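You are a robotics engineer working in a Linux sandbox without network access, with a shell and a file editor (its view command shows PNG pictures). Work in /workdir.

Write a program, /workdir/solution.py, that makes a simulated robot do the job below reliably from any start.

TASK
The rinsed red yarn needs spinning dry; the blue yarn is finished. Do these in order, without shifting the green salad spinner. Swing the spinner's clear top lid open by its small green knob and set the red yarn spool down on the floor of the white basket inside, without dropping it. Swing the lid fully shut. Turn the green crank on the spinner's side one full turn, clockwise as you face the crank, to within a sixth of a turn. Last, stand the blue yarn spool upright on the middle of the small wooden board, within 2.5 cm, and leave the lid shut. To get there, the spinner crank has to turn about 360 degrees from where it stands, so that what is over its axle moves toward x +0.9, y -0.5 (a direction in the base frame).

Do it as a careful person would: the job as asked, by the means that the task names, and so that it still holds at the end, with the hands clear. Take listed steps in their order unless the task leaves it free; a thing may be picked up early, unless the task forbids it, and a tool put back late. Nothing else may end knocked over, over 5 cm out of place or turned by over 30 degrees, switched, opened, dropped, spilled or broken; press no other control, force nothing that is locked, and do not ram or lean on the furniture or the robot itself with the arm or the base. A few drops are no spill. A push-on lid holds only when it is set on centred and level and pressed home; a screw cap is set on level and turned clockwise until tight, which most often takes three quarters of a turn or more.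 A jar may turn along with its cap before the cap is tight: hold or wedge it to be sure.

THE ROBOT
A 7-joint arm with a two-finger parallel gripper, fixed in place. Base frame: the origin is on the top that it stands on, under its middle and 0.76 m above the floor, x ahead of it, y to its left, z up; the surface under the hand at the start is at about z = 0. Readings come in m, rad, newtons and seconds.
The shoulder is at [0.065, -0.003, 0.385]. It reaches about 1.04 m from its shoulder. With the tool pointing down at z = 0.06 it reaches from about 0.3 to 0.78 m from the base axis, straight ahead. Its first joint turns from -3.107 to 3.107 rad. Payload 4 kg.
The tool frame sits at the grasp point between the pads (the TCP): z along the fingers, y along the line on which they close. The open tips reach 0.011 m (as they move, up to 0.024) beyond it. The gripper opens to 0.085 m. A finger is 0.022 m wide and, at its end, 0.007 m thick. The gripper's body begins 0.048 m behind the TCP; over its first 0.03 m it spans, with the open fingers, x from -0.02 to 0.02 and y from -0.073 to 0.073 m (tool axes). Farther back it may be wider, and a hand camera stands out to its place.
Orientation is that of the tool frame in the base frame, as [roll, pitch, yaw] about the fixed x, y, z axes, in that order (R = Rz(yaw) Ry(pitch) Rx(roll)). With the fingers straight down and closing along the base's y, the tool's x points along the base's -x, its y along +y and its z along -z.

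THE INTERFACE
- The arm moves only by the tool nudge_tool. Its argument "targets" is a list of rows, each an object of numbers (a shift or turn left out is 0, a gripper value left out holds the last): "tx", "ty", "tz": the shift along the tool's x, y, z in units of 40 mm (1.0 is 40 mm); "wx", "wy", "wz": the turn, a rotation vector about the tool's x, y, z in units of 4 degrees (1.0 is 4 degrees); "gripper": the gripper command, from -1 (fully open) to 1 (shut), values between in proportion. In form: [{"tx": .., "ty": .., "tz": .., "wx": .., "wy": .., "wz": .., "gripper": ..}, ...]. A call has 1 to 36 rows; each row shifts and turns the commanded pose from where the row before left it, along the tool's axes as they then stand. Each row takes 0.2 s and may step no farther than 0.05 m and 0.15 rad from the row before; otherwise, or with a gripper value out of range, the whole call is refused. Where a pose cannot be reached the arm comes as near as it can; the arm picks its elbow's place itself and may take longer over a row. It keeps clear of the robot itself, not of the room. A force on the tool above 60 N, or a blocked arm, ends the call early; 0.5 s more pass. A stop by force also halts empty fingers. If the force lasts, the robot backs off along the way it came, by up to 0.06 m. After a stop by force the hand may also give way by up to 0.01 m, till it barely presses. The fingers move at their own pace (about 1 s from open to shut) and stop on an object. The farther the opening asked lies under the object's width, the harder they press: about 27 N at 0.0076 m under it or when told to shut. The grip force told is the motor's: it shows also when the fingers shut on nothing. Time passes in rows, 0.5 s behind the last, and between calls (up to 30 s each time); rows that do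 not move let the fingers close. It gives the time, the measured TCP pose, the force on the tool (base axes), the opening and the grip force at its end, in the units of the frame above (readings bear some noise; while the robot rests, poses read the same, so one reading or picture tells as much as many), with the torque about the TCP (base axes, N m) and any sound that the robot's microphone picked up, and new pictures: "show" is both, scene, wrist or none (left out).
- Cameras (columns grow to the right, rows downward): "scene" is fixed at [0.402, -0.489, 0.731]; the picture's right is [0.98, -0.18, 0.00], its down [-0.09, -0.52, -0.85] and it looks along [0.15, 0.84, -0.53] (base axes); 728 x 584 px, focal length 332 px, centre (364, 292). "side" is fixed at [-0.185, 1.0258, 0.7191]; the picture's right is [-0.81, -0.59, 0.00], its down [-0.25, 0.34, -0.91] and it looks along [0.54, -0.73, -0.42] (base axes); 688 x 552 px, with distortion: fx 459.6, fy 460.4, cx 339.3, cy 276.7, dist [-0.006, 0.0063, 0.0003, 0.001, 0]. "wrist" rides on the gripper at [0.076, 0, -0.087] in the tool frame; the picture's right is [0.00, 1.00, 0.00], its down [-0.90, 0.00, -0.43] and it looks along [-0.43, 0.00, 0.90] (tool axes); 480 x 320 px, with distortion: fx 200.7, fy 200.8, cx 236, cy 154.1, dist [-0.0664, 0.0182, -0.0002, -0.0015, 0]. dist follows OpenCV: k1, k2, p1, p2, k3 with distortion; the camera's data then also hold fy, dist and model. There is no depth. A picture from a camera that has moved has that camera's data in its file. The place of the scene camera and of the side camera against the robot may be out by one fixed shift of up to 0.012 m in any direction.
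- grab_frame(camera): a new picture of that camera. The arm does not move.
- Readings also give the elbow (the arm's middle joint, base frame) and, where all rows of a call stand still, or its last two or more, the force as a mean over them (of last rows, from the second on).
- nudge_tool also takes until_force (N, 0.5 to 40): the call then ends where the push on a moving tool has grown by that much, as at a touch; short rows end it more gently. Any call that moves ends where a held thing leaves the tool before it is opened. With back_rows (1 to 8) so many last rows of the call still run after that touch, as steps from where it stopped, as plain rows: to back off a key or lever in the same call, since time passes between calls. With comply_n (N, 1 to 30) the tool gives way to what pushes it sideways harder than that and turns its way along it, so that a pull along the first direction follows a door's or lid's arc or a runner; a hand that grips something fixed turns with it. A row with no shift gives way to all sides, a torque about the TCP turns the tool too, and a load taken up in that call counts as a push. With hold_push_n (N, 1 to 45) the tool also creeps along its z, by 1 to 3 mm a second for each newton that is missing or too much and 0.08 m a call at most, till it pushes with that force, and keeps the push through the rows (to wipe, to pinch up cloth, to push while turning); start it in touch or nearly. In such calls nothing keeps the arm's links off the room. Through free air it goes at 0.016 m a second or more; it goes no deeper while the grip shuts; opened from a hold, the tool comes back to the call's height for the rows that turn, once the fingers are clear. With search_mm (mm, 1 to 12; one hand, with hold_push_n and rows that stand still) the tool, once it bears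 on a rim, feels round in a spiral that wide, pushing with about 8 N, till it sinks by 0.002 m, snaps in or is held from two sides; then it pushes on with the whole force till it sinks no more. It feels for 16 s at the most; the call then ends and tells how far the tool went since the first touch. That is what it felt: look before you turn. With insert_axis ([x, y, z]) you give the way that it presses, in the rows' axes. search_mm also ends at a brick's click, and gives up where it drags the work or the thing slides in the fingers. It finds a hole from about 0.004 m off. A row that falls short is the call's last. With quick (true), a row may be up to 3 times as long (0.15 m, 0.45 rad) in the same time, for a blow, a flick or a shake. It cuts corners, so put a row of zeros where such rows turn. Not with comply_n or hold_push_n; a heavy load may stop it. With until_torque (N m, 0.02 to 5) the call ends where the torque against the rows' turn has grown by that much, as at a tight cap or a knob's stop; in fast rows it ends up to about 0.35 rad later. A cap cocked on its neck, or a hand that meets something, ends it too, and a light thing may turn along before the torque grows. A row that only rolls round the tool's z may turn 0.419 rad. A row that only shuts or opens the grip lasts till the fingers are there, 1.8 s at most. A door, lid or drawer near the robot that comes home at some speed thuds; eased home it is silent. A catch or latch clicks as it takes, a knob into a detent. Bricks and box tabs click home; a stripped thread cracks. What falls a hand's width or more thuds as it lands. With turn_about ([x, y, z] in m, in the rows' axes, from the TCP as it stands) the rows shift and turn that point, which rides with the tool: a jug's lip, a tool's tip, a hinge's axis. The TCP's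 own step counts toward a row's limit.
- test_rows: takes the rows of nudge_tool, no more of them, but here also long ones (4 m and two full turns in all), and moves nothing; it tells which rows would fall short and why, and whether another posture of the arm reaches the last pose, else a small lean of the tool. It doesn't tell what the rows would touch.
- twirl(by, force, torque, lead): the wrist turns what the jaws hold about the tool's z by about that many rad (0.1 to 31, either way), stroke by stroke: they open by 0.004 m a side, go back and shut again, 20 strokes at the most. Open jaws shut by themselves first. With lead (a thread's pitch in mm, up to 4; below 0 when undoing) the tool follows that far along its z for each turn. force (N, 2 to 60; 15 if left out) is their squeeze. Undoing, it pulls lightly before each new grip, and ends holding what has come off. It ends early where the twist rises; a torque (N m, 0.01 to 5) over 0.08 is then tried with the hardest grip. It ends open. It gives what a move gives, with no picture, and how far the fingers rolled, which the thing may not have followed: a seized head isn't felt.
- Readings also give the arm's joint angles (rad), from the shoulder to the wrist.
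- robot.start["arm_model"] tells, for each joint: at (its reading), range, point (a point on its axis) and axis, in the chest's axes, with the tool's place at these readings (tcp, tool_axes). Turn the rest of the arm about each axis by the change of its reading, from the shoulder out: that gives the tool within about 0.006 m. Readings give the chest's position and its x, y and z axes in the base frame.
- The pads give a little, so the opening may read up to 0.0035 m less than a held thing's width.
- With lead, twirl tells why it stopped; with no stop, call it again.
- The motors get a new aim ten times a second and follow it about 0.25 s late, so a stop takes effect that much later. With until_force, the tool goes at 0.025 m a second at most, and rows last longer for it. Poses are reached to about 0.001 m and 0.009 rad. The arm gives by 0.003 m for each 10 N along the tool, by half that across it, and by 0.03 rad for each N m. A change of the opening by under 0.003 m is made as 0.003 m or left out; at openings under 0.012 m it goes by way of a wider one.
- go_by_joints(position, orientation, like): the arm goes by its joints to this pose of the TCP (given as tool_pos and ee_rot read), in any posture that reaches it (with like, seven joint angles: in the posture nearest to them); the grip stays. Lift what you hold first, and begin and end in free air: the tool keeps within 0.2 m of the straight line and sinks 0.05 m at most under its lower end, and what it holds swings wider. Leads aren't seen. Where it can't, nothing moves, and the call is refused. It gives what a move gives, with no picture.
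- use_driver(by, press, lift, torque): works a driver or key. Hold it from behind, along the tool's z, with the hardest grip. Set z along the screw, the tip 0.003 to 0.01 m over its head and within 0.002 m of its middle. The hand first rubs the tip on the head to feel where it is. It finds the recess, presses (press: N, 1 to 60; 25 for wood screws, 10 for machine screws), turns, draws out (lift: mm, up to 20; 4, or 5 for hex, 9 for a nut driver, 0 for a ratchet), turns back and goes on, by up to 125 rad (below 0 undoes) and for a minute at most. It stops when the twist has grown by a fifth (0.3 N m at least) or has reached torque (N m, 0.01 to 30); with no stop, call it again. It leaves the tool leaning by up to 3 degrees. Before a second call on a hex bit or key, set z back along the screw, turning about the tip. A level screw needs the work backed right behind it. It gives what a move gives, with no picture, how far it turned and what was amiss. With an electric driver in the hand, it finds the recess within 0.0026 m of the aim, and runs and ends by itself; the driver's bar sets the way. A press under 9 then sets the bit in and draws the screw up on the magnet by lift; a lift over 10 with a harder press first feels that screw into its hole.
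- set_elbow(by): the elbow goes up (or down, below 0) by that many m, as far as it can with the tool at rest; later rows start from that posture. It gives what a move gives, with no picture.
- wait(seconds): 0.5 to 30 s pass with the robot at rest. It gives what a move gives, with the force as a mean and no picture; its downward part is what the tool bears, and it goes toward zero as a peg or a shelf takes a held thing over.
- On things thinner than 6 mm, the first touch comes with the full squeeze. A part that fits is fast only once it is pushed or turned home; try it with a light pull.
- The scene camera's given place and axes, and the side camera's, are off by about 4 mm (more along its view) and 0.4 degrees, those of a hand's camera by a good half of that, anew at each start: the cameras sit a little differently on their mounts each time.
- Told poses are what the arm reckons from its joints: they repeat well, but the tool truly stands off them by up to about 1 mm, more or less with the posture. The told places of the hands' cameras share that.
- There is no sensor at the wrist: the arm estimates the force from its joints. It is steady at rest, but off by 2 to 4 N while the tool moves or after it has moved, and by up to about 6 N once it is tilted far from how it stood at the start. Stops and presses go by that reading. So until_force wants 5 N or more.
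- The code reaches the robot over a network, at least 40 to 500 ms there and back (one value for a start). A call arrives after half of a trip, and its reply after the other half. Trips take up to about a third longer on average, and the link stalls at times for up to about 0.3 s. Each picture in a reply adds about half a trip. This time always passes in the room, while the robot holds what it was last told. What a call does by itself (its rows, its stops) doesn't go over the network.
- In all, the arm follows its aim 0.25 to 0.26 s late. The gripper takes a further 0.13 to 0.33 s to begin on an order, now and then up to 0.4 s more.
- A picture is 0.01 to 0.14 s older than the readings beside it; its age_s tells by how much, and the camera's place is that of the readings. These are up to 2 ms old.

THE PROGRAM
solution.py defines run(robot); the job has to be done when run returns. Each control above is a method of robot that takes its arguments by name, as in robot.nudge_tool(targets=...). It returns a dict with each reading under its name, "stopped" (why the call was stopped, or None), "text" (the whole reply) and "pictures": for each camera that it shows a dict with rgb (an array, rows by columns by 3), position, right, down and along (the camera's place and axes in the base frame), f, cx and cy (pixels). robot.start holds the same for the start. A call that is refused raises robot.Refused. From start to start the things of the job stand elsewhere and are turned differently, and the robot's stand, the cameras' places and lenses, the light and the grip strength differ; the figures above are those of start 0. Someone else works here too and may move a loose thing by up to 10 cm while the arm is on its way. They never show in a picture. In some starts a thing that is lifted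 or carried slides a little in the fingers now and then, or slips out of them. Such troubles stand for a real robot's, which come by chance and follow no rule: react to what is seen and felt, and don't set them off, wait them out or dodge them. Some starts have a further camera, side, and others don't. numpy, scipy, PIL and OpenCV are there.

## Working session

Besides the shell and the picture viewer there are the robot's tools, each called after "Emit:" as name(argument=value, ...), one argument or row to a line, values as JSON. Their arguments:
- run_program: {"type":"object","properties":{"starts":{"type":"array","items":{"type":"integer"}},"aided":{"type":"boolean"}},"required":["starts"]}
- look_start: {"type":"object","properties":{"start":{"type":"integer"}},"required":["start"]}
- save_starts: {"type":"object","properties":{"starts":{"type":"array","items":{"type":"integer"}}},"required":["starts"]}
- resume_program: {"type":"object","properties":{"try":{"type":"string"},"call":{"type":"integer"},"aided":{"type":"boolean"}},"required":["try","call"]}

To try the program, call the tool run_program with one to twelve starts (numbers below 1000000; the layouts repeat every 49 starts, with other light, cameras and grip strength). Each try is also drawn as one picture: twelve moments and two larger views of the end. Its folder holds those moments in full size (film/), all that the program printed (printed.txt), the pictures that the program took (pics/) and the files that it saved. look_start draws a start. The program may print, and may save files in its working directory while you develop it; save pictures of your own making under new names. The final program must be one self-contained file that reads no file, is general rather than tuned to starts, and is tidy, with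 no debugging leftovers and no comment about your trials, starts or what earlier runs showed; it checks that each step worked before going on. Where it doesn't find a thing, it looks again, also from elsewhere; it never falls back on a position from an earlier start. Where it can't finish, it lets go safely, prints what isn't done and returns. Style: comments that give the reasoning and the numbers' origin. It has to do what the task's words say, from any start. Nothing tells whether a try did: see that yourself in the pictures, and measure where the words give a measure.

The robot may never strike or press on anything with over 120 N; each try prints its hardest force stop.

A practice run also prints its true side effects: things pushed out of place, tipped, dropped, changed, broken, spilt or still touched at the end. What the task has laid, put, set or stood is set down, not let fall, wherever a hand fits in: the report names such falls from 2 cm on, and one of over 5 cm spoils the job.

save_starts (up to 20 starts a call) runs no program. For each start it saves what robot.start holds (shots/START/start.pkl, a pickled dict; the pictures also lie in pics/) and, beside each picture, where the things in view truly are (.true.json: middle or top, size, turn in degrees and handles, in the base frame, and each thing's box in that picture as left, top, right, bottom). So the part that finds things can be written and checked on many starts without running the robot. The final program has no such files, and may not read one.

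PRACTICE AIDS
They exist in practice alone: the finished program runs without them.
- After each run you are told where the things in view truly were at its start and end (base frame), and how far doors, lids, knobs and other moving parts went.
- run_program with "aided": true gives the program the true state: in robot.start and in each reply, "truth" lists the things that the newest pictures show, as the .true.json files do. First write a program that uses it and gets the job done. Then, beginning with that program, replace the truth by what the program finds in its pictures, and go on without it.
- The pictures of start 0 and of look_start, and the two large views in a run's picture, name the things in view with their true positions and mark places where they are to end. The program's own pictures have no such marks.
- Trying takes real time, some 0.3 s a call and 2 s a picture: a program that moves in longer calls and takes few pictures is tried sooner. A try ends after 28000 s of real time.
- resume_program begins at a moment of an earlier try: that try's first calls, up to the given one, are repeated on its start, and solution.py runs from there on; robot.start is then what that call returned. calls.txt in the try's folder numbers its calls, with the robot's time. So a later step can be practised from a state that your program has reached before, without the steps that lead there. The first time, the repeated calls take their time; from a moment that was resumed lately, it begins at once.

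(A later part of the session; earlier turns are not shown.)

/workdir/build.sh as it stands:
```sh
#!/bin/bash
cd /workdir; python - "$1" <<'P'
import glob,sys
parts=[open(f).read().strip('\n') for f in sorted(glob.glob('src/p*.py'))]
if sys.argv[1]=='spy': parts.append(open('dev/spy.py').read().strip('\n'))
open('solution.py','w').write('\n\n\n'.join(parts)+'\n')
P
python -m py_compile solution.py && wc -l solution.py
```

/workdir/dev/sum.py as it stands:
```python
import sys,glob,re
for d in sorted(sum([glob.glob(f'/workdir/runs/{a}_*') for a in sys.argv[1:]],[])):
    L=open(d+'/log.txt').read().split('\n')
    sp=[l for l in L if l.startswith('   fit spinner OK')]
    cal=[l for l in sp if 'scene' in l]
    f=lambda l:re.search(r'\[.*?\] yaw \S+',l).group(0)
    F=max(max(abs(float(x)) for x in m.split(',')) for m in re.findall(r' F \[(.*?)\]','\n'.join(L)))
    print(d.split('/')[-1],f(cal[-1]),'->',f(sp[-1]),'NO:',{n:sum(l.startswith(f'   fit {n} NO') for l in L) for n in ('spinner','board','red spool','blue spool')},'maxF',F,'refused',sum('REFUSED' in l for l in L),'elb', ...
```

Emit:
run_program(
  starts=[19606,19609,19623,19626,19631,19632,19634,19638,19640,19644,19645,19646],
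)

```text
start 19606: the program ran to its end; ended at 622 s after 304 calls; force stops 0; side effects: none; picture: runs/035_start19606/film.png
truly, at the start (base frame, m): spinner lid middle [0.615, 0.221, 0.546], turned to -0.0 degrees (shut 0.0, open 95.0); yarn spool middle [0.659, 0.02, 0.345], turned 114.0 degrees; spinner basket top [0.615, 0.224, 0.419], turned 3.0 degrees; spinner crank middle [0.789, 0.234, 0.345], turned to -0.0 degrees (shut 0.0, open 360.0); yarn spool middle [0.374, -0.01, 0.345], turned -178.0 degrees; breakfast board middle [0.851, -0.227, 0.306], turned -9.0 degrees; spinner basket middle [0.615, 0.224, 0.446], turned to -0.0 degrees (shut 0.0, open 360.0); salad spinner middle [0.617, 0.227, 0.425], turned 3.0 degrees
truly, at the end (base frame, m): spinner lid middle [0.615, 0.222, 0.546], turned to -0.0 degrees (shut 0.0, open 95.0); yarn spool middle [0.625, 0.22, 0.464], turned 32.0 degrees; spinner basket top [0.614, 0.225, 0.419], turned -35.0 degrees; spinner crank middle [0.788, 0.24, 0.345], turned to 353.6 degrees (shut 0.0, open 360.0); yarn spool middle [0.85, -0.228, 0.357], turned 86.0 degrees; breakfast board middle [0.851, -0.227, 0.306], turned -9.0 degrees
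truly, parts that move: spinner lid turns from 0 (shut) to 95 (open) degrees: -0 at the start, -0 to 92.5 on the way, -0 at the end; spinner crank turns from 0 (shut) to 360 (open) degrees: -0 at the start, -0 to 353.6 on the way, 353.6 at the end; spinner basket turns from 0 (shut) to 360 (open) degrees: -0 at the start, -0 to 0.2 on the way, 0.2 at the end; spinner basket turns from 0 (shut) to 360 (open) degrees: -0 at the start, -0 to 1785.3 on the way, 1785.3 at the end; spinner basket turns from 0 (shut) to 360 (open) degrees: 0.2 at the start, 0.2 to 2121.4 on the way, 2121.4 at the end; spinner basket turns from 0 (shut) to 360 (open) degrees: 336.5 at the start, 334.3 to 336.5 on the way, 334.3 at the end; spinner basket turns from 0 (shut) to 360 (open) degrees: 585.5 at the start, 585.5 to 603.3 on the way, 603 at the end; spinner basket turns from 0 (shut) to 360 (open) degrees: 840.8 at the start, 840.8 to 1718.6 on the way, 1718.6 at the end
All done.

start 19609: the program ran to its end; ended at 389 s after 210 calls; force stops 0; side effects: none; picture: runs/035_start19609/film.png
truly, at the start (base frame, m): spinner lid middle [0.437, 0.186, 0.246], turned to -0.0 degrees (shut 0.0, open 95.0); yarn spool middle [0.792, 0.129, 0.045], turned -168.0 degrees; spinner basket top [0.438, 0.188, 0.119], turned -38.0 degrees; spinner crank middle [0.575, 0.08, 0.045], turned to -0.0 degrees (shut 0.0, open 360.0); yarn spool middle [0.594, -0.195, 0.045], turned 173.0 degrees; breakfast board middle [0.824, -0.1, 0.006], turned 6.0 degrees
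truly, at the end (base frame, m): spinner lid middle [0.441, 0.19, 0.246], turned to -0.0 degrees (shut 0.0, open 95.0); yarn spool middle [0.441, 0.193, 0.164], turned -38.0 degrees; spinner crank middle [0.58, 0.086, 0.045], turned to 360.0 degrees (shut 0.0, open 360.0); yarn spool middle [0.822, -0.1, 0.057], turned 102.0 degrees; breakfast board middle [0.824, -0.1, 0.006], turned 6.0 degrees
truly, parts that move: spinner lid turns from 0 (shut) to 95 (open) degrees: -0 at the start, -0 to 92.1 on the way, -0 at the end; spinner crank turns from 0 (shut) to 360 (open) degrees: -0 at the start, -0 to 360 on the way, 360 at the end; spinner basket turns from 0 (shut) to 360 (open) degrees: -0 at the start, -0 to -0 on the way, -0 at the end; spinner basket turns from 0 (shut) to 360 (open) degrees: -0 at the start, -0 to -0 on the way, -0 at the end; spinner basket turns from 0 (shut) to 360 (open) degrees: -0 at the start, -0 to 2160.1 on the way, 2160.1 at the end; spinner basket turns from 0 (shut) to 360 (open) degrees: -0 at the start, -0 to -0 on the way, -0 at the end; spinner basket turns from 0 (shut) to 360 (open) degrees: 346.5 at the start, 346.5 to 370.5 on the way, 370.3 at the end; spinner basket turns from 0 (shut) to 360 (open) degrees: 712.5 at the start, 711.3 to 712.5 on the way, 711.3 at the end
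All done.

start 19623: the program ran to its end; ended at 441 s after 222 calls; force stops 0; side effects: none; picture: runs/035_start19623/film.png
truly, at the start (base frame, m): spinner lid middle [0.341, 0.129, 0.246], turned to -0.0 degrees (shut 0.0, open 95.0); yarn spool middle [0.654, 0.002, 0.045], turned -1.0 degrees; spinner basket top [0.34, 0.127, 0.119], turned 154.0 degrees; spinner crank middle [0.183, 0.202, 0.045], turned to -0.0 degrees (shut 0.0, open 360.0); yarn spool middle [0.521, -0.241, 0.045], turned -129.0 degrees; breakfast board middle [0.89, -0.008, 0.006], turned -136.0 degrees
truly, at the end (base frame, m): spinner lid middle [0.344, 0.131, 0.246], turned to -0.0 degrees (shut 0.0, open 95.0); yarn spool middle [0.345, 0.129, 0.164], turned 47.0 degrees; spinner basket top [0.343, 0.129, 0.119], turned 145.0 degrees; spinner crank middle [0.193, 0.218, 0.045], turned to 359.3 degrees (shut 0.0, open 360.0); yarn spool middle [0.89, -0.013, 0.057], turned 163.0 degrees; breakfast board middle [0.89, -0.008, 0.006], turned -136.0 degrees
truly, parts that move: spinner lid turns from 0 (shut) to 95 (open) degrees: -0 at the start, -0 to 92.4 on the way, -0 at the end; spinner crank turns from 0 (shut) to 360 (open) degrees: -0 at the start, -0 to 359.3 on the way, 359.3 at the end; spinner basket turns from 0 (shut) to 360 (open) degrees: -0 at the start, -0 to -0 on the way, -0 at the end; spinner basket turns from 0 (shut) to 360 (open) degrees: -0 at the start, -0.1 to 2156.1 on the way, 2156.1 at the end; spinner basket turns from 0 (shut) to 360 (open) degrees: -0 at the start, -0.1 to -0 on the way, -0.1 at the end; spinner basket turns from 0 (shut) to 360 (open) degrees: -0.1 at the start, -0.1 to -0.1 on the way,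 -0.1 at the end; spinner basket turns from 0 (shut) to 360 (open) degrees: 600.8 at the start, 600.8 to 625.9 on the way, 615.8 at the end; spinner basket turns from 0 (shut) to 360 (open) degrees: 931.1 at the start, 931.1 to 956.5 on the way, 956.5 at the end
All done.

start 19626: the program ran to its end; ended at 418 s after 213 calls; force stops 0; side effects: none; picture: runs/035_start19626/film.png
truly, at the start (base frame, m): spinner lid middle [0.657, 0.297, 0.246], turned to -0.0 degrees (shut 0.0, open 95.0); yarn spool middle [0.769, 0.051, 0.045], turned 132.0 degrees; spinner basket top [0.657, 0.294, 0.119], turned -177.0 degrees; spinner crank middle [0.483, 0.285, 0.045], turned to -0.0 degrees (shut 0.0, open 360.0); yarn spool middle [0.386, -0.02, 0.045], turned -26.0 degrees; breakfast board middle [0.719, -0.273, 0.006], turned 158.0 degrees
truly, at the end (base frame, m): spinner lid middle [0.657, 0.297, 0.246], turned to -0.0 degrees (shut 0.0, open 95.0); yarn spool middle [0.663, 0.296, 0.164], turned 69.0 degrees; spinner basket top [0.657, 0.294, 0.119], turned -151.0 degrees; spinner crank middle [0.483, 0.288, 0.045], turned to 364.3 degrees (shut 0.0, open 360.0); yarn spool middle [0.718, -0.274, 0.057], turned -176.0 degrees; breakfast board middle [0.719, -0.273, 0.006], turned 158.0 degrees
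truly, parts that move: spinner lid turns from 0 (shut) to 95 (open) degrees: -0 at the start, -0 to 92.7 on the way, -0 at the end; spinner crank turns from 0 (shut) to 360 (open) degrees: -0 at the start, -0.4 to 364.4 on the way, 364.3 at the end; spinner basket turns from 0 (shut) to 360 (open) degrees: -0 at the start, -0 to 2185.9 on the way, 2185.9 at the end; spinner basket turns from 0 (shut) to 360 (open) degrees: -0 at the start, -0.1 to -0 on the way, -0.1 at the end; spinner basket turns from 0 (shut) to 360 (open) degrees: -0 at the start, -0 to 2186.5 on the way, 2185.9 at the end; spinner basket turns from 0 (shut) to 360 (open) degrees: -0.1 at the start, -2.3 to 357 on the way, 356.7 at the end; spinner basket turns from 0 (shut) to 360 (open) degrees: 701.3 at the start, 701.3 to 1812 on the way, 1811.9 at the end; spinner basket turns from 0 (shut) to 360 (open) degrees: 1064 at the start, 1064 to 1064.5 on the way, 1064.5 at the end
All done.

start 19631: the program ran to its end; ended at 427 s after 209 calls; force stops 0; side effects: none; picture: runs/035_start19631/film.png
truly, at the start (base frame, m): spinner lid middle [0.332, 0.345, 0.246], turned to -0.0 degrees (shut 0.0, open 95.0); yarn spool middle [0.151, 0.637, 0.045], turned -81.0 degrees; spinner basket top [0.334, 0.347, 0.119], turned -37.0 degrees; spinner crank middle [0.473, 0.242, 0.045], turned to -0.0 degrees (shut 0.0, open 360.0); yarn spool middle [0.445, 0.708, 0.045], turned -5.0 degrees; breakfast board middle [0.186, 0.826, 0.006], turned -6.0 degrees
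truly, at the end (base frame, m): spinner lid middle [0.333, 0.343, 0.246], turned to -0.0 degrees (shut 0.0, open 95.0); yarn spool middle [0.333, 0.345, 0.164], turned -65.0 degrees; spinner crank middle [0.474, 0.241, 0.045], turned to 358.5 degrees (shut 0.0, open 360.0); yarn spool middle [0.184, 0.825, 0.057], turned 23.0 degrees; breakfast board middle [0.186, 0.826, 0.006], turned -6.0 degrees; spinner basket middle [0.334, 0.345, 0.146], turned to 2151.3 degrees (shut 0.0, open 360.0)
truly, parts that move: spinner lid turns from 0 (shut) to 95 (open) degrees: -0 at the start, -0 to 91.1 on the way, -0 at the end; spinner crank turns from 0 (shut) to 360 (open) degrees: -0 at the start, -0.2 to 358.6 on the way, 358.5 at the end; spinner basket turns from 0 (shut) to 360 (open) degrees: -0 at the start, -1.2 to -0 on the way, -1.2 at the end; spinner basket turns from 0 (shut) to 360 (open) degrees: -0 at the start, -1.2 to 2151.3 on the way, 2151.3 at the end; spinner basket turns from 0 (shut) to 360 (open) degrees: -1.2 at the start, -1.2 to 5.4 on the way, 5.4 at the end; spinner basket turns from 0 (shut) to 360 (open) degrees: 337.9 at the start, 337.9 to 361.2 on the way, 356.3 at the end; spinner basket turns from 0 (shut) to 360 (open) degrees: 681.9 at the start, 681.9 to 705.1 on the way, 703.5 at the end; spinner basket turns from 0 (shut) to 360 (open) degrees: 1055.8 at the start, 1055.8 to 1082.4 on the way, 1082.4 at the end
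All done.

start 19632: the program ran to its end; ended at 439 s after 215 calls; force stops 0; side effects: none; picture: runs/035_start19632/film.png
truly, at the start (base frame, m): spinner lid middle [0.317, 0.216, 0.246], turned to -0.0 degrees (shut 0.0, open 95.0); yarn spool middle [0.63, 0.452, 0.045], turned 90.0 degrees; spinner basket top [0.316, 0.213, 0.119], turned 163.0 degrees; spinner crank middle [0.149, 0.265, 0.045], turned to -0.0 degrees (shut 0.0, open 360.0); yarn spool middle [0.675, 0.047, 0.045], turned 61.0 degrees; breakfast board middle [0.72, 0.297, 0.006], turned -132.0 degrees; spinner basket middle [0.316, 0.213, 0.146], turned to -0.0 degrees (shut 0.0, open 360.0)
truly, at the end (base frame, m): spinner lid middle [0.312, 0.218, 0.246], turned to -0.0 degrees (shut 0.0, open 95.0); yarn spool middle [0.3, 0.224, 0.164], turned 154.0 degrees; spinner basket top [0.311, 0.215, 0.119], turned 151.0 degrees; spinner crank middle [0.149, 0.279, 0.045], turned to 358.8 degrees (shut 0.0, open 360.0); yarn spool middle [0.722, 0.299, 0.057], turned 12.0 degrees; breakfast board middle [0.72, 0.297, 0.006], turned -132.0 degrees; spinner basket middle [0.311, 0.215, 0.146], turned to 2153.0 degrees (shut 0.0, open 360.0); salad spinner middle [0.308, 0.214, 0.125], turned 158.0 degrees
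truly, parts that move: spinner lid turns from 0 (shut) to 95 (open) degrees: -0 at the start, -0 to 92.1 on the way, -0 at the end; spinner crank turns from 0 (shut) to 360 (open) degrees: -0 at the start, -0.1 to 358.9 on the way, 358.8 at the end; spinner basket turns from 0 (shut) to 360 (open) degrees: -0 at the start, -0 to -0 on the way, -0 at the end; spinner basket turns from 0 (shut) to 360 (open) degrees: -0 at the start, -0.8 to -0 on the way, -0.8 at the end; spinner basket turns from 0 (shut) to 360 (open) degrees: -0.8 at the start, -0.9 to -0.8 on the way, -0.9 at the end; spinner basket turns from 0 (shut) to 360 (open) degrees: 352.6 at the start, 352.6 to 375.1 on the way, 370.6 at the end; spinner basket turns from 0 (shut) to 360 (open) degrees: 695.8 at the start, 695.8 to 722.2 on the way, 716.6 at the end; spinner basket turns from 0 (shut) to 360 (open) degrees: 722.2 at the start, 722.2 to 2153 on the way, 2153 at the end
All done.

start 19634: the program ran to its end; ended at 410 s after 207 calls; force stops 0; side effects: none; picture: runs/035_start19634/film.png
truly, at the start (base frame, m): spinner lid middle [0.458, 0.031, 0.246], turned to -0.0 degrees (shut 0.0, open 95.0); yarn spool middle [0.695, 0.13, 0.045], turned -17.0 degrees; spinner basket top [0.457, 0.034, 0.119], turned 17.0 degrees; spinner crank middle [0.624, 0.085, 0.045], turned to -0.0 degrees (shut 0.0, open 360.0); yarn spool middle [0.749, -0.169, 0.045], turned 163.0 degrees; breakfast board middle [0.715, 0.28, 0.006], turned 178.0 degrees
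truly, at the end (base frame, m): spinner lid middle [0.459, 0.029, 0.246], turned to -0.0 degrees (shut 0.0, open 95.0); yarn spool middle [0.461, 0.032, 0.164], turned -37.0 degrees; spinner crank middle [0.626, 0.08, 0.045], turned to 362.1 degrees (shut 0.0, open 360.0); yarn spool middle [0.717, 0.285, 0.057], turned -152.0 degrees; breakfast board middle [0.715, 0.28, 0.006], turned 178.0 degrees; spinner basket middle [0.458, 0.032, 0.146], turned to 2172.8 degrees (shut 0.0, open 360.0); salad spinner middle [0.46, 0.035, 0.125], turned 17.0 degrees
truly, parts that move: spinner lid turns from 0 (shut) to 95 (open) degrees: -0 at the start, -0 to 91.9 on the way, -0 at the end; spinner crank turns from 0 (shut) to 360 (open) degrees: -0 at the start, -0 to 362.1 on the way, 362.1 at the end; spinner basket turns from 0 (shut) to 360 (open) degrees: -0 at the start, -0.2 to 2172.9 on the way, 2172.8 at the end; spinner basket turns from 0 (shut) to 360 (open) degrees: -0 at the start, -0 to -0 on the way, -0 at the end; spinner basket turns from 0 (shut) to 360 (open) degrees: 0 at the start, -0.2 to 0 on the way, -0.2 at the end; spinner basket turns from 0 (shut) to 360 (open) degrees: 715.7 at the start, 714.8 to 1051.4 on the way, 1051.4 at the end; spinner basket turns from 0 (shut) to 360 (open) degrees: 1075.1 at the start, 1075.1 to 1447.6 on the way, 1447.4 at the end; spinner basket turns from 0 (shut) to 360 (open) degrees: 1789.9 at the start, 1789.9 to 1815.6 on the way, 1815.6 at the end
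All done.

start 19638: the program ran to its end; ended at 468 s after 211 calls; force stops 0; side effects: none; picture: runs/035_start19638/film.png
truly, at the start (base frame, m): spinner lid middle [0.61, 0.139, 0.246], turned to -0.0 degrees (shut 0.0, open 95.0); yarn spool middle [0.931, 0.087, 0.045], turned 134.0 degrees; spinner basket top [0.612, 0.14, 0.119], turned -65.0 degrees; spinner crank middle [0.685, -0.018, 0.045], turned to -0.0 degrees (shut 0.0, open 360.0); yarn spool middle [0.745, -0.206, 0.045], turned 149.0 degrees; breakfast board middle [0.882, -0.076, 0.006], turned 67.0 degrees
truly, at the end (base frame, m): spinner lid middle [0.608, 0.138, 0.246], turned to -0.0 degrees (shut 0.0, open 95.0); yarn spool middle [0.615, 0.126, 0.164], turned 39.0 degrees; spinner basket top [0.611, 0.139, 0.119], turned -73.0 degrees; spinner crank middle [0.683, -0.02, 0.045], turned to 358.8 degrees (shut 0.0, open 360.0); yarn spool middle [0.882, -0.075, 0.057], turned 125.0 degrees; breakfast board middle [0.882, -0.076, 0.006], turned 67.0 degrees; spinner basket middle [0.611, 0.139, 0.146], turned to 2152.5 degrees (shut 0.0, open 360.0); salad spinner middle [0.614, 0.138, 0.125], turned -66.0 degrees
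truly, parts that move: spinner lid turns from 0 (shut) to 95 (open) degrees: -0 at the start, -0 to 84.7 on the way, -0 at the end; spinner crank turns from 0 (shut) to 360 (open) degrees: -0 at the start, -0 to 358.8 on the way, 358.8 at the end; spinner basket turns from 0 (shut) to 360 (open) degrees: -0 at the start, -0 to 701.6 on the way, 701.6 at the end; spinner basket turns from 0 (shut) to 360 (open) degrees: -0 at the start, -0 to 1803.3 on the way, 1803.3 at the end; spinner basket turns from 0 (shut) to 360 (open) degrees: -0 at the start, -0 to -0 on the way, -0 at the end; spinner basket turns from 0 (shut) to 360 (open) degrees: 1044.6 at the start, 1044.6 to 1433.1 on the way, 1433.1 at the end; spinner basket turns from 0 (shut) to 360 (open) degrees: 1803.3 at the start, 1803.3 to 1804.2 on the way, 1804.2 at the end; spinner basket turns from 0 (shut) to 360 (open) degrees: 2128.6 at the start, 2128.6 to 2152.5 on the way, 2152.5 at the end
All done.

start 19640: the program ran to its end; ended at 472 s after 229 calls; force stops 0; side effects: none; picture: runs/035_start19640/film.png
truly, at the start (base frame, m): spinner lid middle [0.377, 0.385, 0.546], turned to -0.0 degrees (shut 0.0, open 95.0); yarn spool middle [0.663, 0.215, 0.345], turned -179.0 degrees; spinner basket top [0.378, 0.382, 0.419], turned -171.0 degrees; spinner crank middle [0.206, 0.354, 0.345], turned to -0.0 degrees (shut 0.0, open 360.0); yarn spool middle [0.558, 0.005, 0.345], turned -167.0 degrees; breakfast board middle [0.779, 0.059, 0.306], turned 147.0 degrees; spinner basket middle [0.378, 0.382, 0.446], turned to -0.0 degrees (shut 0.0, open 360.0); salad spinner middle [0.376, 0.379, 0.425], turned -171.0 degrees
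truly, at the end (base frame, m): spinner lid middle [0.375, 0.383, 0.546], turned to -0.0 degrees (shut 0.0, open 95.0); yarn spool middle [0.388, 0.388, 0.464], turned 150.0 degrees; spinner basket top [0.376, 0.38, 0.419], turned -163.0 degrees; spinner crank middle [0.203, 0.353, 0.345], turned to 361.2 degrees (shut 0.0, open 360.0); yarn spool middle [0.781, 0.057, 0.357], turned 163.0 degrees; breakfast board middle [0.779, 0.059, 0.306], turned 147.0 degrees
truly, parts that move: spinner lid turns from 0 (shut) to 95 (open) degrees: -0 at the start, -0 to 91.2 on the way, -0 at the end; spinner crank turns from 0 (shut) to 360 (open) degrees: -0 at the start, -0.3 to 361.3 on the way, 361.2 at the end; spinner basket turns from 0 (shut) to 360 (open) degrees: -0 at the start, -0 to -0 on the way, -0 at the end; spinner basket turns from 0 (shut) to 360 (open) degrees: -0 at the start, -0 to -0 on the way, -0 at the end; spinner basket turns from 0 (shut) to 360 (open) degrees: -0 at the start, -0 to -0 on the way, -0 at the end; spinner basket turns from 0 (shut) to 360 (open) degrees: -0 at the start, -0 to -0 on the way, -0 at the end; spinner basket turns from 0 (shut) to 360 (open) degrees: -0 at the start, -1.6 to 2167.4 on the way, 2167.4 at the end; spinner basket turns from 0 (shut) to 360 (open) degrees: -1.7 at the start, -1.7 to -1.7 on the way, -1.7 at the end
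All done.

start 19644: the program ran to its end; ended at 541 s after 236 calls; force stops 0; side effects: none; picture: runs/035_start19644/film.png
truly, at the start (base frame, m): spinner lid middle [0.582, 0.29, 0.546], turned to -0.0 degrees (shut 0.0, open 95.0); yarn spool middle [0.695, 0.014, 0.345], turned 77.0 degrees; spinner basket top [0.583, 0.293, 0.419], turned -25.0 degrees; spinner crank middle [0.741, 0.219, 0.345], turned to -0.0 degrees (shut 0.0, open 360.0); yarn spool middle [0.562, -0.064, 0.345], turned 9.0 degrees; breakfast board middle [0.995, 0.003, 0.306], turned -14.0 degrees; spinner basket middle [0.583, 0.293, 0.446], turned to -0.0 degrees (shut 0.0, open 360.0)
truly, at the end (base frame, m): spinner lid middle [0.583, 0.289, 0.546], turned to -0.0 degrees (shut 0.0, open 95.0); yarn spool middle [0.598, 0.295, 0.464], turned 85.0 degrees; spinner crank middle [0.744, 0.222, 0.345], turned to 355.7 degrees (shut 0.0, open 360.0); yarn spool middle [0.996, 0.001, 0.357], turned -48.0 degrees; breakfast board middle [0.995, 0.003, 0.306], turned -14.0 degrees; spinner basket middle [0.585, 0.292, 0.446], turned to 2134.1 degrees (shut 0.0, open 360.0); salad spinner middle [0.588, 0.293, 0.425], turned -25.0 degrees
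truly, parts that move: spinner lid turns from 0 (shut) to 95 (open) degrees: -0 at the start, -0 to 84.4 on the way, -0 at the end; spinner crank turns from 0 (shut) to 360 (open) degrees: -0 at the start, -0 to 355.7 on the way, 355.7 at the end; spinner basket turns from 0 (shut) to 360 (open) degrees: -0 at the start, -0 to -0 on the way, -0 at the end; spinner basket turns from 0 (shut) to 360 (open) degrees: -0 at the start, -0 to 0.2 on the way, 0.2 at the end; spinner basket turns from 0 (shut) to 360 (open) degrees: 0.2 at the start, 0.2 to 0.2 on the way, 0.2 at the end; spinner basket turns from 0 (shut) to 360 (open) degrees: 223.9 at the start, 223.9 to 223.9 on the way, 223.9 at the end; spinner basket turns from 0 (shut) to 360 (open) degrees: 239.7 at the start, 239.7 to 2134.1 on the way, 2134.1 at the end; spinner basket turns from 0 (shut) to 360 (open) degrees: 239.7 at the start, 238.7 to 1856.7 on the way, 1856.7 at the end
All done.

start 19645: the program ran to its end; ended at 439 s after 209 calls; force stops 0; side effects: none; picture: runs/035_start19645/film.png
truly, at the start (base frame, m): spinner lid middle [0.566, 0.364, 0.546], turned to -0.0 degrees (shut 0.0, open 95.0); yarn spool middle [0.868, 0.249, 0.345], turned -105.0 degrees; spinner basket top [0.569, 0.363, 0.419], turned -112.0 degrees; spinner crank middle [0.504, 0.201, 0.345], turned to -0.0 degrees (shut 0.0, open 360.0); yarn spool middle [0.53, 0.077, 0.345], turned 97.0 degrees; breakfast board middle [0.929, -0.055, 0.306], turned -29.0 degrees
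truly, at the end (base frame, m): spinner lid middle [0.567, 0.363, 0.546], turned to -0.0 degrees (shut 0.0, open 95.0); yarn spool middle [0.587, 0.368, 0.464], turned -133.0 degrees; spinner crank middle [0.503, 0.201, 0.345], turned to 360.4 degrees (shut 0.0, open 360.0); yarn spool middle [0.929, -0.054, 0.357], turned 23.0 degrees; breakfast board middle [0.929, -0.055, 0.306], turned -29.0 degrees
truly, parts that move: spinner lid turns from 0 (shut) to 95 (open) degrees: -0 at the start, -0 to 93.2 on the way, -0 at the end; spinner crank turns from 0 (shut) to 360 (open) degrees: -0 at the start, -0 to 360.4 on the way, 360.4 at the end; spinner basket turns from 0 (shut) to 360 (open) degrees: -0 at the start, -0 to -0 on the way, -0 at the end; spinner basket turns from 0 (shut) to 360 (open) degrees: -0 at the start, -0.1 to 2162.6 on the way, 2162.6 at the end; spinner basket turns from 0 (shut) to 360 (open) degrees: 0 at the start, -0.1 to 1.3 on the way, 1.3 at the end; spinner basket turns from 0 (shut) to 360 (open) degrees: 324.2 at the start, 324.2 to 2162.6 on the way, 2162.6 at the end; spinner basket turns from 0 (shut) to 360 (open) degrees: 673.5 at the start, 673.5 to 1056.6 on the way, 1056.5 at the end
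All done.

start 19646: the program ran to its end; ended at 464 s after 231 calls; force stops 0; side effects: none; picture: runs/035_start19646/film.png
truly, at the start (base frame, m): spinner lid middle [0.179, 0.765, 0.246], turned to -0.0 degrees (shut 0.0, open 95.0); yarn spool middle [0.451, 0.519, 0.045], turned 172.0 degrees; spinner basket top [0.182, 0.764, 0.119], turned -111.0 degrees; spinner crank middle [0.12, 0.601, 0.045], turned to -0.0 degrees (shut 0.0, open 360.0); yarn spool middle [0.088, 0.424, 0.045], turned -62.0 degrees; breakfast board middle [0.408, 0.386, 0.006], turned 76.0 degrees
truly, at the end (base frame, m): spinner lid middle [0.18, 0.766, 0.246], turned to -0.0 degrees (shut 0.0, open 95.0); yarn spool middle [0.185, 0.775, 0.164], turned 104.0 degrees; spinner basket top [0.183, 0.765, 0.119], turned -114.0 degrees; spinner crank middle [0.121, 0.602, 0.045], turned to 359.5 degrees (shut 0.0, open 360.0); yarn spool middle [0.409, 0.388, 0.057], turned 37.0 degrees; breakfast board middle [0.408, 0.386, 0.006], turned 76.0 degrees
truly, parts that move: spinner lid turns from 0 (shut) to 95 (open) degrees: -0 at the start, -0 to 93 on the way, -0 at the end; spinner crank turns from 0 (shut) to 360 (open) degrees: -0 at the start, -0.3 to 359.5 on the way, 359.5 at the end; spinner basket turns from 0 (shut) to 360 (open) degrees: -0 at the start, -0 to -0 on the way, -0 at the end; spinner basket turns from 0 (shut) to 360 (open) degrees: -0 at the start, -1.7 to -0 on the way, -1.7 at the end; spinner basket turns from 0 (shut) to 360 (open) degrees: -0 at the start, -1.7 to 2157 on the way, 2157 at the end; spinner basket turns from 0 (shut) to 360 (open) degrees: -1.7 at the start, -1.8 to 1064.8 on the way, 1064.8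 at the end; spinner basket turns from 0 (shut) to 360 (open) degrees: 342.2 at the start, 342.2 to 1412.9 on the way, 1412.9 at the end; spinner basket turns from 0 (shut) to 360 (open) degrees: 1441.6 at the start, 1441.6 to 1443.1 on the way, 1443.1 at the end
All done.
```

```bash
cd /workdir && python dev/sum.py 034 2>&1 | tail -40; python dev/sum.py 035 2>&1 | tail -40
```

```text
034_start10050 [0.4947 0.2647 0.0005] yaw -161.3 -> [0.4964 0.2638 0.0005] yaw -162.0 NO: {'spinner': 0, 'board': 0, 'red spool': 0, 'blue spool': 0} maxF 6.8 refused 1 elb 0.010 lookouts 0 cpu 55.5
034_start10300 [ 0.6102 -0.0479 -0.0001] yaw -23.6 -> [ 0.6092 -0.0474 -0.0001] yaw -24.0 NO: {'spinner': 0, 'board': 0, 'red spool': 0, 'blue spool': 3} maxF 10.2 refused 1 elb 0.009 lookouts 0 cpu 60.9
034_start10450 [0.6683 0.1752 0.0009] yaw 131.0 -> [0.6713 0.1743 0.0009] yaw 129.7 NO: {'spinner': 0, 'board': 0, 'red spool': 0, 'blue spool': 0} maxF 5.7 refused 0 elb 0.020 lookouts 0 cpu 57.6
034_start10600 [ 0.5269  0.1615 -0.0005] yaw 131.2 -> [ 0.5271  0.1613 -0.0005] yaw 131.1 NO: {'spinner': 0, 'board': 0, 'red spool': 3, 'blue spool': 0} maxF 4.7 refused 0 elb 0.016 lookouts 0 cpu 61.9
034_start10750 [ 0.4826  0.015  -0.0004] yaw -11.1 -> [ 0.4814  0.0125 -0.0004] yaw -11.4 NO: {'spinner': 0, 'board': 0, 'red spool': 0, 'blue spool': 0} maxF 7.0 refused 0 elb 0.007 lookouts 0 cpu 55.8
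034_start10900 [ 0.4359  0.1042 -0.0003] yaw 29.9 -> [ 0.4339  0.1042 -0.0003] yaw 29.8 NO: {'spinner': 0, 'board': 0, 'red spool': 0, 'blue spool': 0} maxF 5.8 refused 0 elb 0.008 lookouts 0 cpu 53.7
034_start11150 [ 0.4071  0.1549 -0.0008] yaw 94.9 -> [ 0.409   0.155  -0.0008] yaw 94.9 NO: {'spinner': 0, 'board': 0, 'red spool': 0, 'blue spool': 0} maxF 14.0 refused 0 elb 0.011 lookouts 0 cpu 55.5
034_start11300 [ 0.4116  0.1244 -0.0009] yaw 37.1 -> [ 0.4115  0.1263 -0.0009] yaw 37.3 NO: {'spinner': 0, 'board': 0, 'red spool': 0, 'blue spool': 0} maxF 3.8 refused 0 elb 0.008 lookouts 0 cpu 53.7
034_start11600 [ 0.2852  0.2327 -0.003 ] yaw 111.5 -> [ 0.2845  0.2358 -0.003 ] yaw 111.2 NO: {'spinner': 0, 'board': 0, 'red spool': 0, 'blue spool': 0} maxF 13.7 refused 0 elb 0.170 lookouts 0 cpu 57.4
034_start11850 [ 0.4334 -0.0272 -0.0008] yaw 117.2 -> [ 0.4335 -0.0268 -0.0008] yaw 117.5 NO: {'spinner': 0, 'board': 0, 'red spool': 0, 'blue spool': 0} maxF 6.4 refused 0 elb 0.012 lookouts 0 cpu 58.2
034_start12150 [ 0.4801  0.3389 -0.001 ] yaw 124.2 -> [ 0.4772  0.3377 -0.001 ] yaw 124.4 NO: {'spinner': 0, 'board': 7, 'red spool': 0, 'blue spool': 0} maxF 8.5 refused 0 elb 0.013 lookouts 0 cpu 58.3
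034_start9900 [ 0.4625  0.3282 -0.0008] yaw 126.2 -> [ 0.4627  0.3284 -0.0008] yaw 126.7 NO: {'spinner': 0, 'board': 0, 'red spool': 0, 'blue spool': 0} maxF 6.1 refused 0 elb 0.016 lookouts 0 cpu 57.5
035_start19606 [0.6149 0.223  0.3001] yaw 3.2 -> [0.6149 0.2238 0.3001] yaw 2.8 NO: {'spinner': 0, 'board': 0, 'red spool': 0, 'blue spool': 0} maxF 7.5 refused 4 elb 0.019 lookouts 0 cpu 155.
035_start19609 [ 0.4376  0.1879 -0.0011] yaw -38.3 -> [ 0.4411  0.1922 -0.0011] yaw -38.0 NO: {'spinner': 0, 'board': 0, 'red spool': 0, 'blue spool': 0} maxF 9.2 refused 0 elb 0.012 lookouts 0 cpu 62.2
035_start19623 [ 0.3412  0.1262 -0.0017] yaw 154.1 -> [ 0.344   0.128  -0.0017] yaw 149.0 NO: {'spinner': 0, 'board': 0, 'red spool': 0, 'blue spool': 0} maxF 12.9 refused 0 elb 0.036 lookouts 0 cpu 66.4
035_start19626 [ 0.6551  0.2942 -0.0012] yaw -176.9 -> [ 0.6557  0.2938 -0.0012] yaw -176.8 NO: {'spinner': 0, 'board': 0, 'red spool': 3, 'blue spool': 0} maxF 5.9 refused 0 elb 0.014 lookouts 0 cpu 63.5
035_start19631 [ 0.3346  0.3448 -0.0003] yaw -37.6 -> [ 0.3351  0.3429 -0.0003] yaw -37.7 NO: {'spinner': 0, 'board': 0, 'red spool': 0, 'blue spool': 0} maxF 4.8 refused 0 elb 0.014 lookouts 0 cpu 62.8
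035_start19632 [ 0.3155  0.2141 -0.0001] yaw 163.0 -> [ 0.3111  0.2159 -0.0001] yaw 158.3 NO: {'spinner': 0, 'board': 0, 'red spool': 0, 'blue spool': 0} maxF 10.5 refused 1 elb 0.020 lookouts 0 cpu 66.9
035_start19634 [0.4558 0.0324 0.0017] yaw 16.6 -> [0.4568 0.0303 0.0017] yaw 16.2 NO: {'spinner': 0, 'board': 0, 'red spool': 0, 'blue spool': 0} maxF 7.1 refused 0 elb 0.008 lookouts 0 cpu 58.3
035_start19638 [ 0.6118  0.1421 -0.0011] yaw -65.3 -> [ 0.61    0.1408 -0.0011] yaw -65.9 NO: {'spinner': 0, 'board': 0, 'red spool': 0, 'blue spool': 0} maxF 6.3 refused 0 elb 0.013 lookouts 0 cpu 75.3
035_start19640 [0.3764 0.3817 0.2997] yaw -170.7 -> [0.3745 0.3803 0.2997] yaw -171.0 NO: {'spinner': 0, 'board': 0, 'red spool': 0, 'blue spool': 0} maxF 8.0 refused 1 elb 0.015 lookouts 0 cpu 73.3
035_start19644 [0.5811 0.2917 0.2994] yaw -24.9 -> [0.5827 0.2908 0.2994] yaw -24.5 NO: {'spinner': 0, 'board': 0, 'red spool': 0, 'blue spool': 0} maxF 4.6 refused 0 elb 0.012 lookouts 0 cpu 85.6
035_start19645 [0.5688 0.3625 0.2992] yaw -112.2 -> [0.5693 0.3615 0.2992] yaw -112.4 NO: {'spinner': 0, 'board': 0, 'red spool': 0, 'blue spool': 0} maxF 6.0 refused 0 elb 0.010 lookouts 0 cpu 71.0
035_start19646 [ 0.1823  0.7628 -0.0001] yaw -110.6 -> [ 0.1833  0.7651 -0.0001] yaw -109.9 NO: {'spinner': 0, 'board': 0, 'red spool': 0, 'blue spool': 0} maxF 7.0 refused 2 elb 0.015 lookouts 0 cpu 60.7
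```

```bash
cd /workdir && cat dev/mkinject.py; ls dev; cat dev/inject.py 2>/dev/null; mkdir -p old/v9 && cp src/*.py old/v9/
```

```text
import sys,json,pickle,subprocess
S=eval(sys.argv[1]); out={}
for s,todo in S.items():
    d=pickle.load(open(f'/workdir/shots/{s}/start.pkl','rb')); out[json.dumps(list(map(float,d['tool_pos'])))]=todo
subprocess.run(['/workdir/build.sh','spy'])
open('/workdir/solution.py','a').write('\n\n'+open('/workdir/dev/inject.py').read().replace('@SCEN@',json.dumps(out)))
aided1.py
base0.py
crop.py
dims.npy
e1.py
e2.py
e3.py
e4.py
ed.py
fit0.py
fit1.py
inject.py
lib.py
mkinject.py
overlay.py
overlay2.py
par.sh
probe1.py
probe2.py
probe3.py
probe_start
replay.py
spy.py
sum.py
sum_reach.py
survey_only.py
t_44.py
t_44b.py
t_45.py
t_45b.py
t_46.py
t_46b.py
t_6.py
t_6b.py
t_cal.py
t_col.py
t_diag.py
t_elb.py
t_far.py
t_find.py
t_gap.py
t_hand.py
t_link.py
t_loose.py
t_mast.py
t_null.py
t_plan0.py
t_plan1.py
t_plate.py
t_prof.py
t_reach.py
t_replay.py
t_search.py
t_seq.py
t_seq2.py
t_six.py
t_static.py
t_tab.py
t_view.py
t_why.py
import os,json
SCEN=json.loads('''@SCEN@''')
_init=Job.__init__
def __init__(self,robot):
    _init(self,robot); self.todo=[]
    key=min(SCEN,key=lambda k:norm(np.array(json.loads(k))-robot.start['tool_pos'])); self.todo=list(SCEN[key]) if norm(np.array(json.loads(key))-robot.start['tool_pos'])<1e-3 else []; log('SCENARIO',self.todo)
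    go=self.hand.go; job=self
    def newgo(arm,postures,goal):
        name=job.carried and job.carried.split()[0]
        def drop():
            log('INJECT drop',name); job.hand.grip(0.075); job.hand.grip(0)
        if name and 'drop0 '+name in job.todo:
            job.todo.remove('drop0 '+name); drop(); return False
        if name and 'drop1 '+name in job.todo:
            job.todo.remove('drop1 '+name); q=postures[0]+0.25*(postures[1]-postures[0]); go(arm,np.array([postures[0],q]),arm.pose(q)); drop(); return False
        if name and 'drop2 '+name in job.todo:
            job.todo.remove('drop2 '+name); go(arm,postures,goal); drop(); return False
        return go(arm,postures,goal)
    self.hand.go=newgo
    follow=self.hand.follow
    def newfollow(poses,step,*a,**k):
        name=job.carried and job.carried.split()[0]
        if name and step==0.002 and 'drop3 '+name in job.todo:
            job.todo.remove('drop3 '+name); log('INJECT drop',name); job.hand.grip(0.085); follow([back(job.hand.pose,0.06)],0.01); job.hand.grip(0); return False
        return follow(poses,step,*a,**k)
    self.hand.follow=newfollow
Job.__init__=__init__
_approach=Job.approach
def approach(self,make_plan,landmark):
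    w=self.world; key='move '+landmark.split()[0]
    if key in self.todo:
        self.todo.remove(key)
        for _ in range(200):
            d=0.1*ring(1,0,360)[RANDOM.integers(360)]; p=origin(w.things[landmark])+d
            if all(norm((p-origin(t))[:2])>(0.26 if n=='spinner' else 0.13) for n,t in w.things.items() if n!=landmark) and norm(p[:2])<0.8: break
        log('INJECT move',landmark,d); w.things[landmark]=shift(d)@w.things[landmark]
    key='slide '+(self.carried or 'x').split()[0]
    if key in self.todo:
        self.todo.remove(key); log('INJECT slide'); w.held=shift([0.004,0,-0.008])@turn(Y,8*DEG)@w.held
    return _approach(self,make_plan,landmark)
Job.approach=approach
```

```bash
cd /workdir && ls shots | tr '\n' ' '; python dev/mkinject.py "{1:['drop0 red','move board'],2:['drop1 red','slide blue'],3:['drop2 red','move blue'],4:['drop3 red','drop0 blue'],5:['move red','drop1 blue'],7:['slide red','drop2 blue'],8:['move spinner','drop3 blue'],12:['drop1 red','drop1 blue'],13:['drop0 red','drop0 red','drop0 blue'],14:['move red','move blue','move board']}"; tail -3 solution.py
```

```text
0 1 10 11 12 13 14 15 16 17 18 19 2 20 21 22 23 24 25 26 27 28 29 3 30 31 32 33 34 35 36 37 38 39 4 40 41 42 43 44 45 46 47 5 6 7 8 9 1532 solution.py
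        self.todo.remove(key); log('INJECT slide'); w.held=shift([0.004,0,-0.008])@turn(Y,8*DEG)@w.held
    return _approach(self,make_plan,landmark)
Job.approach=approach
```

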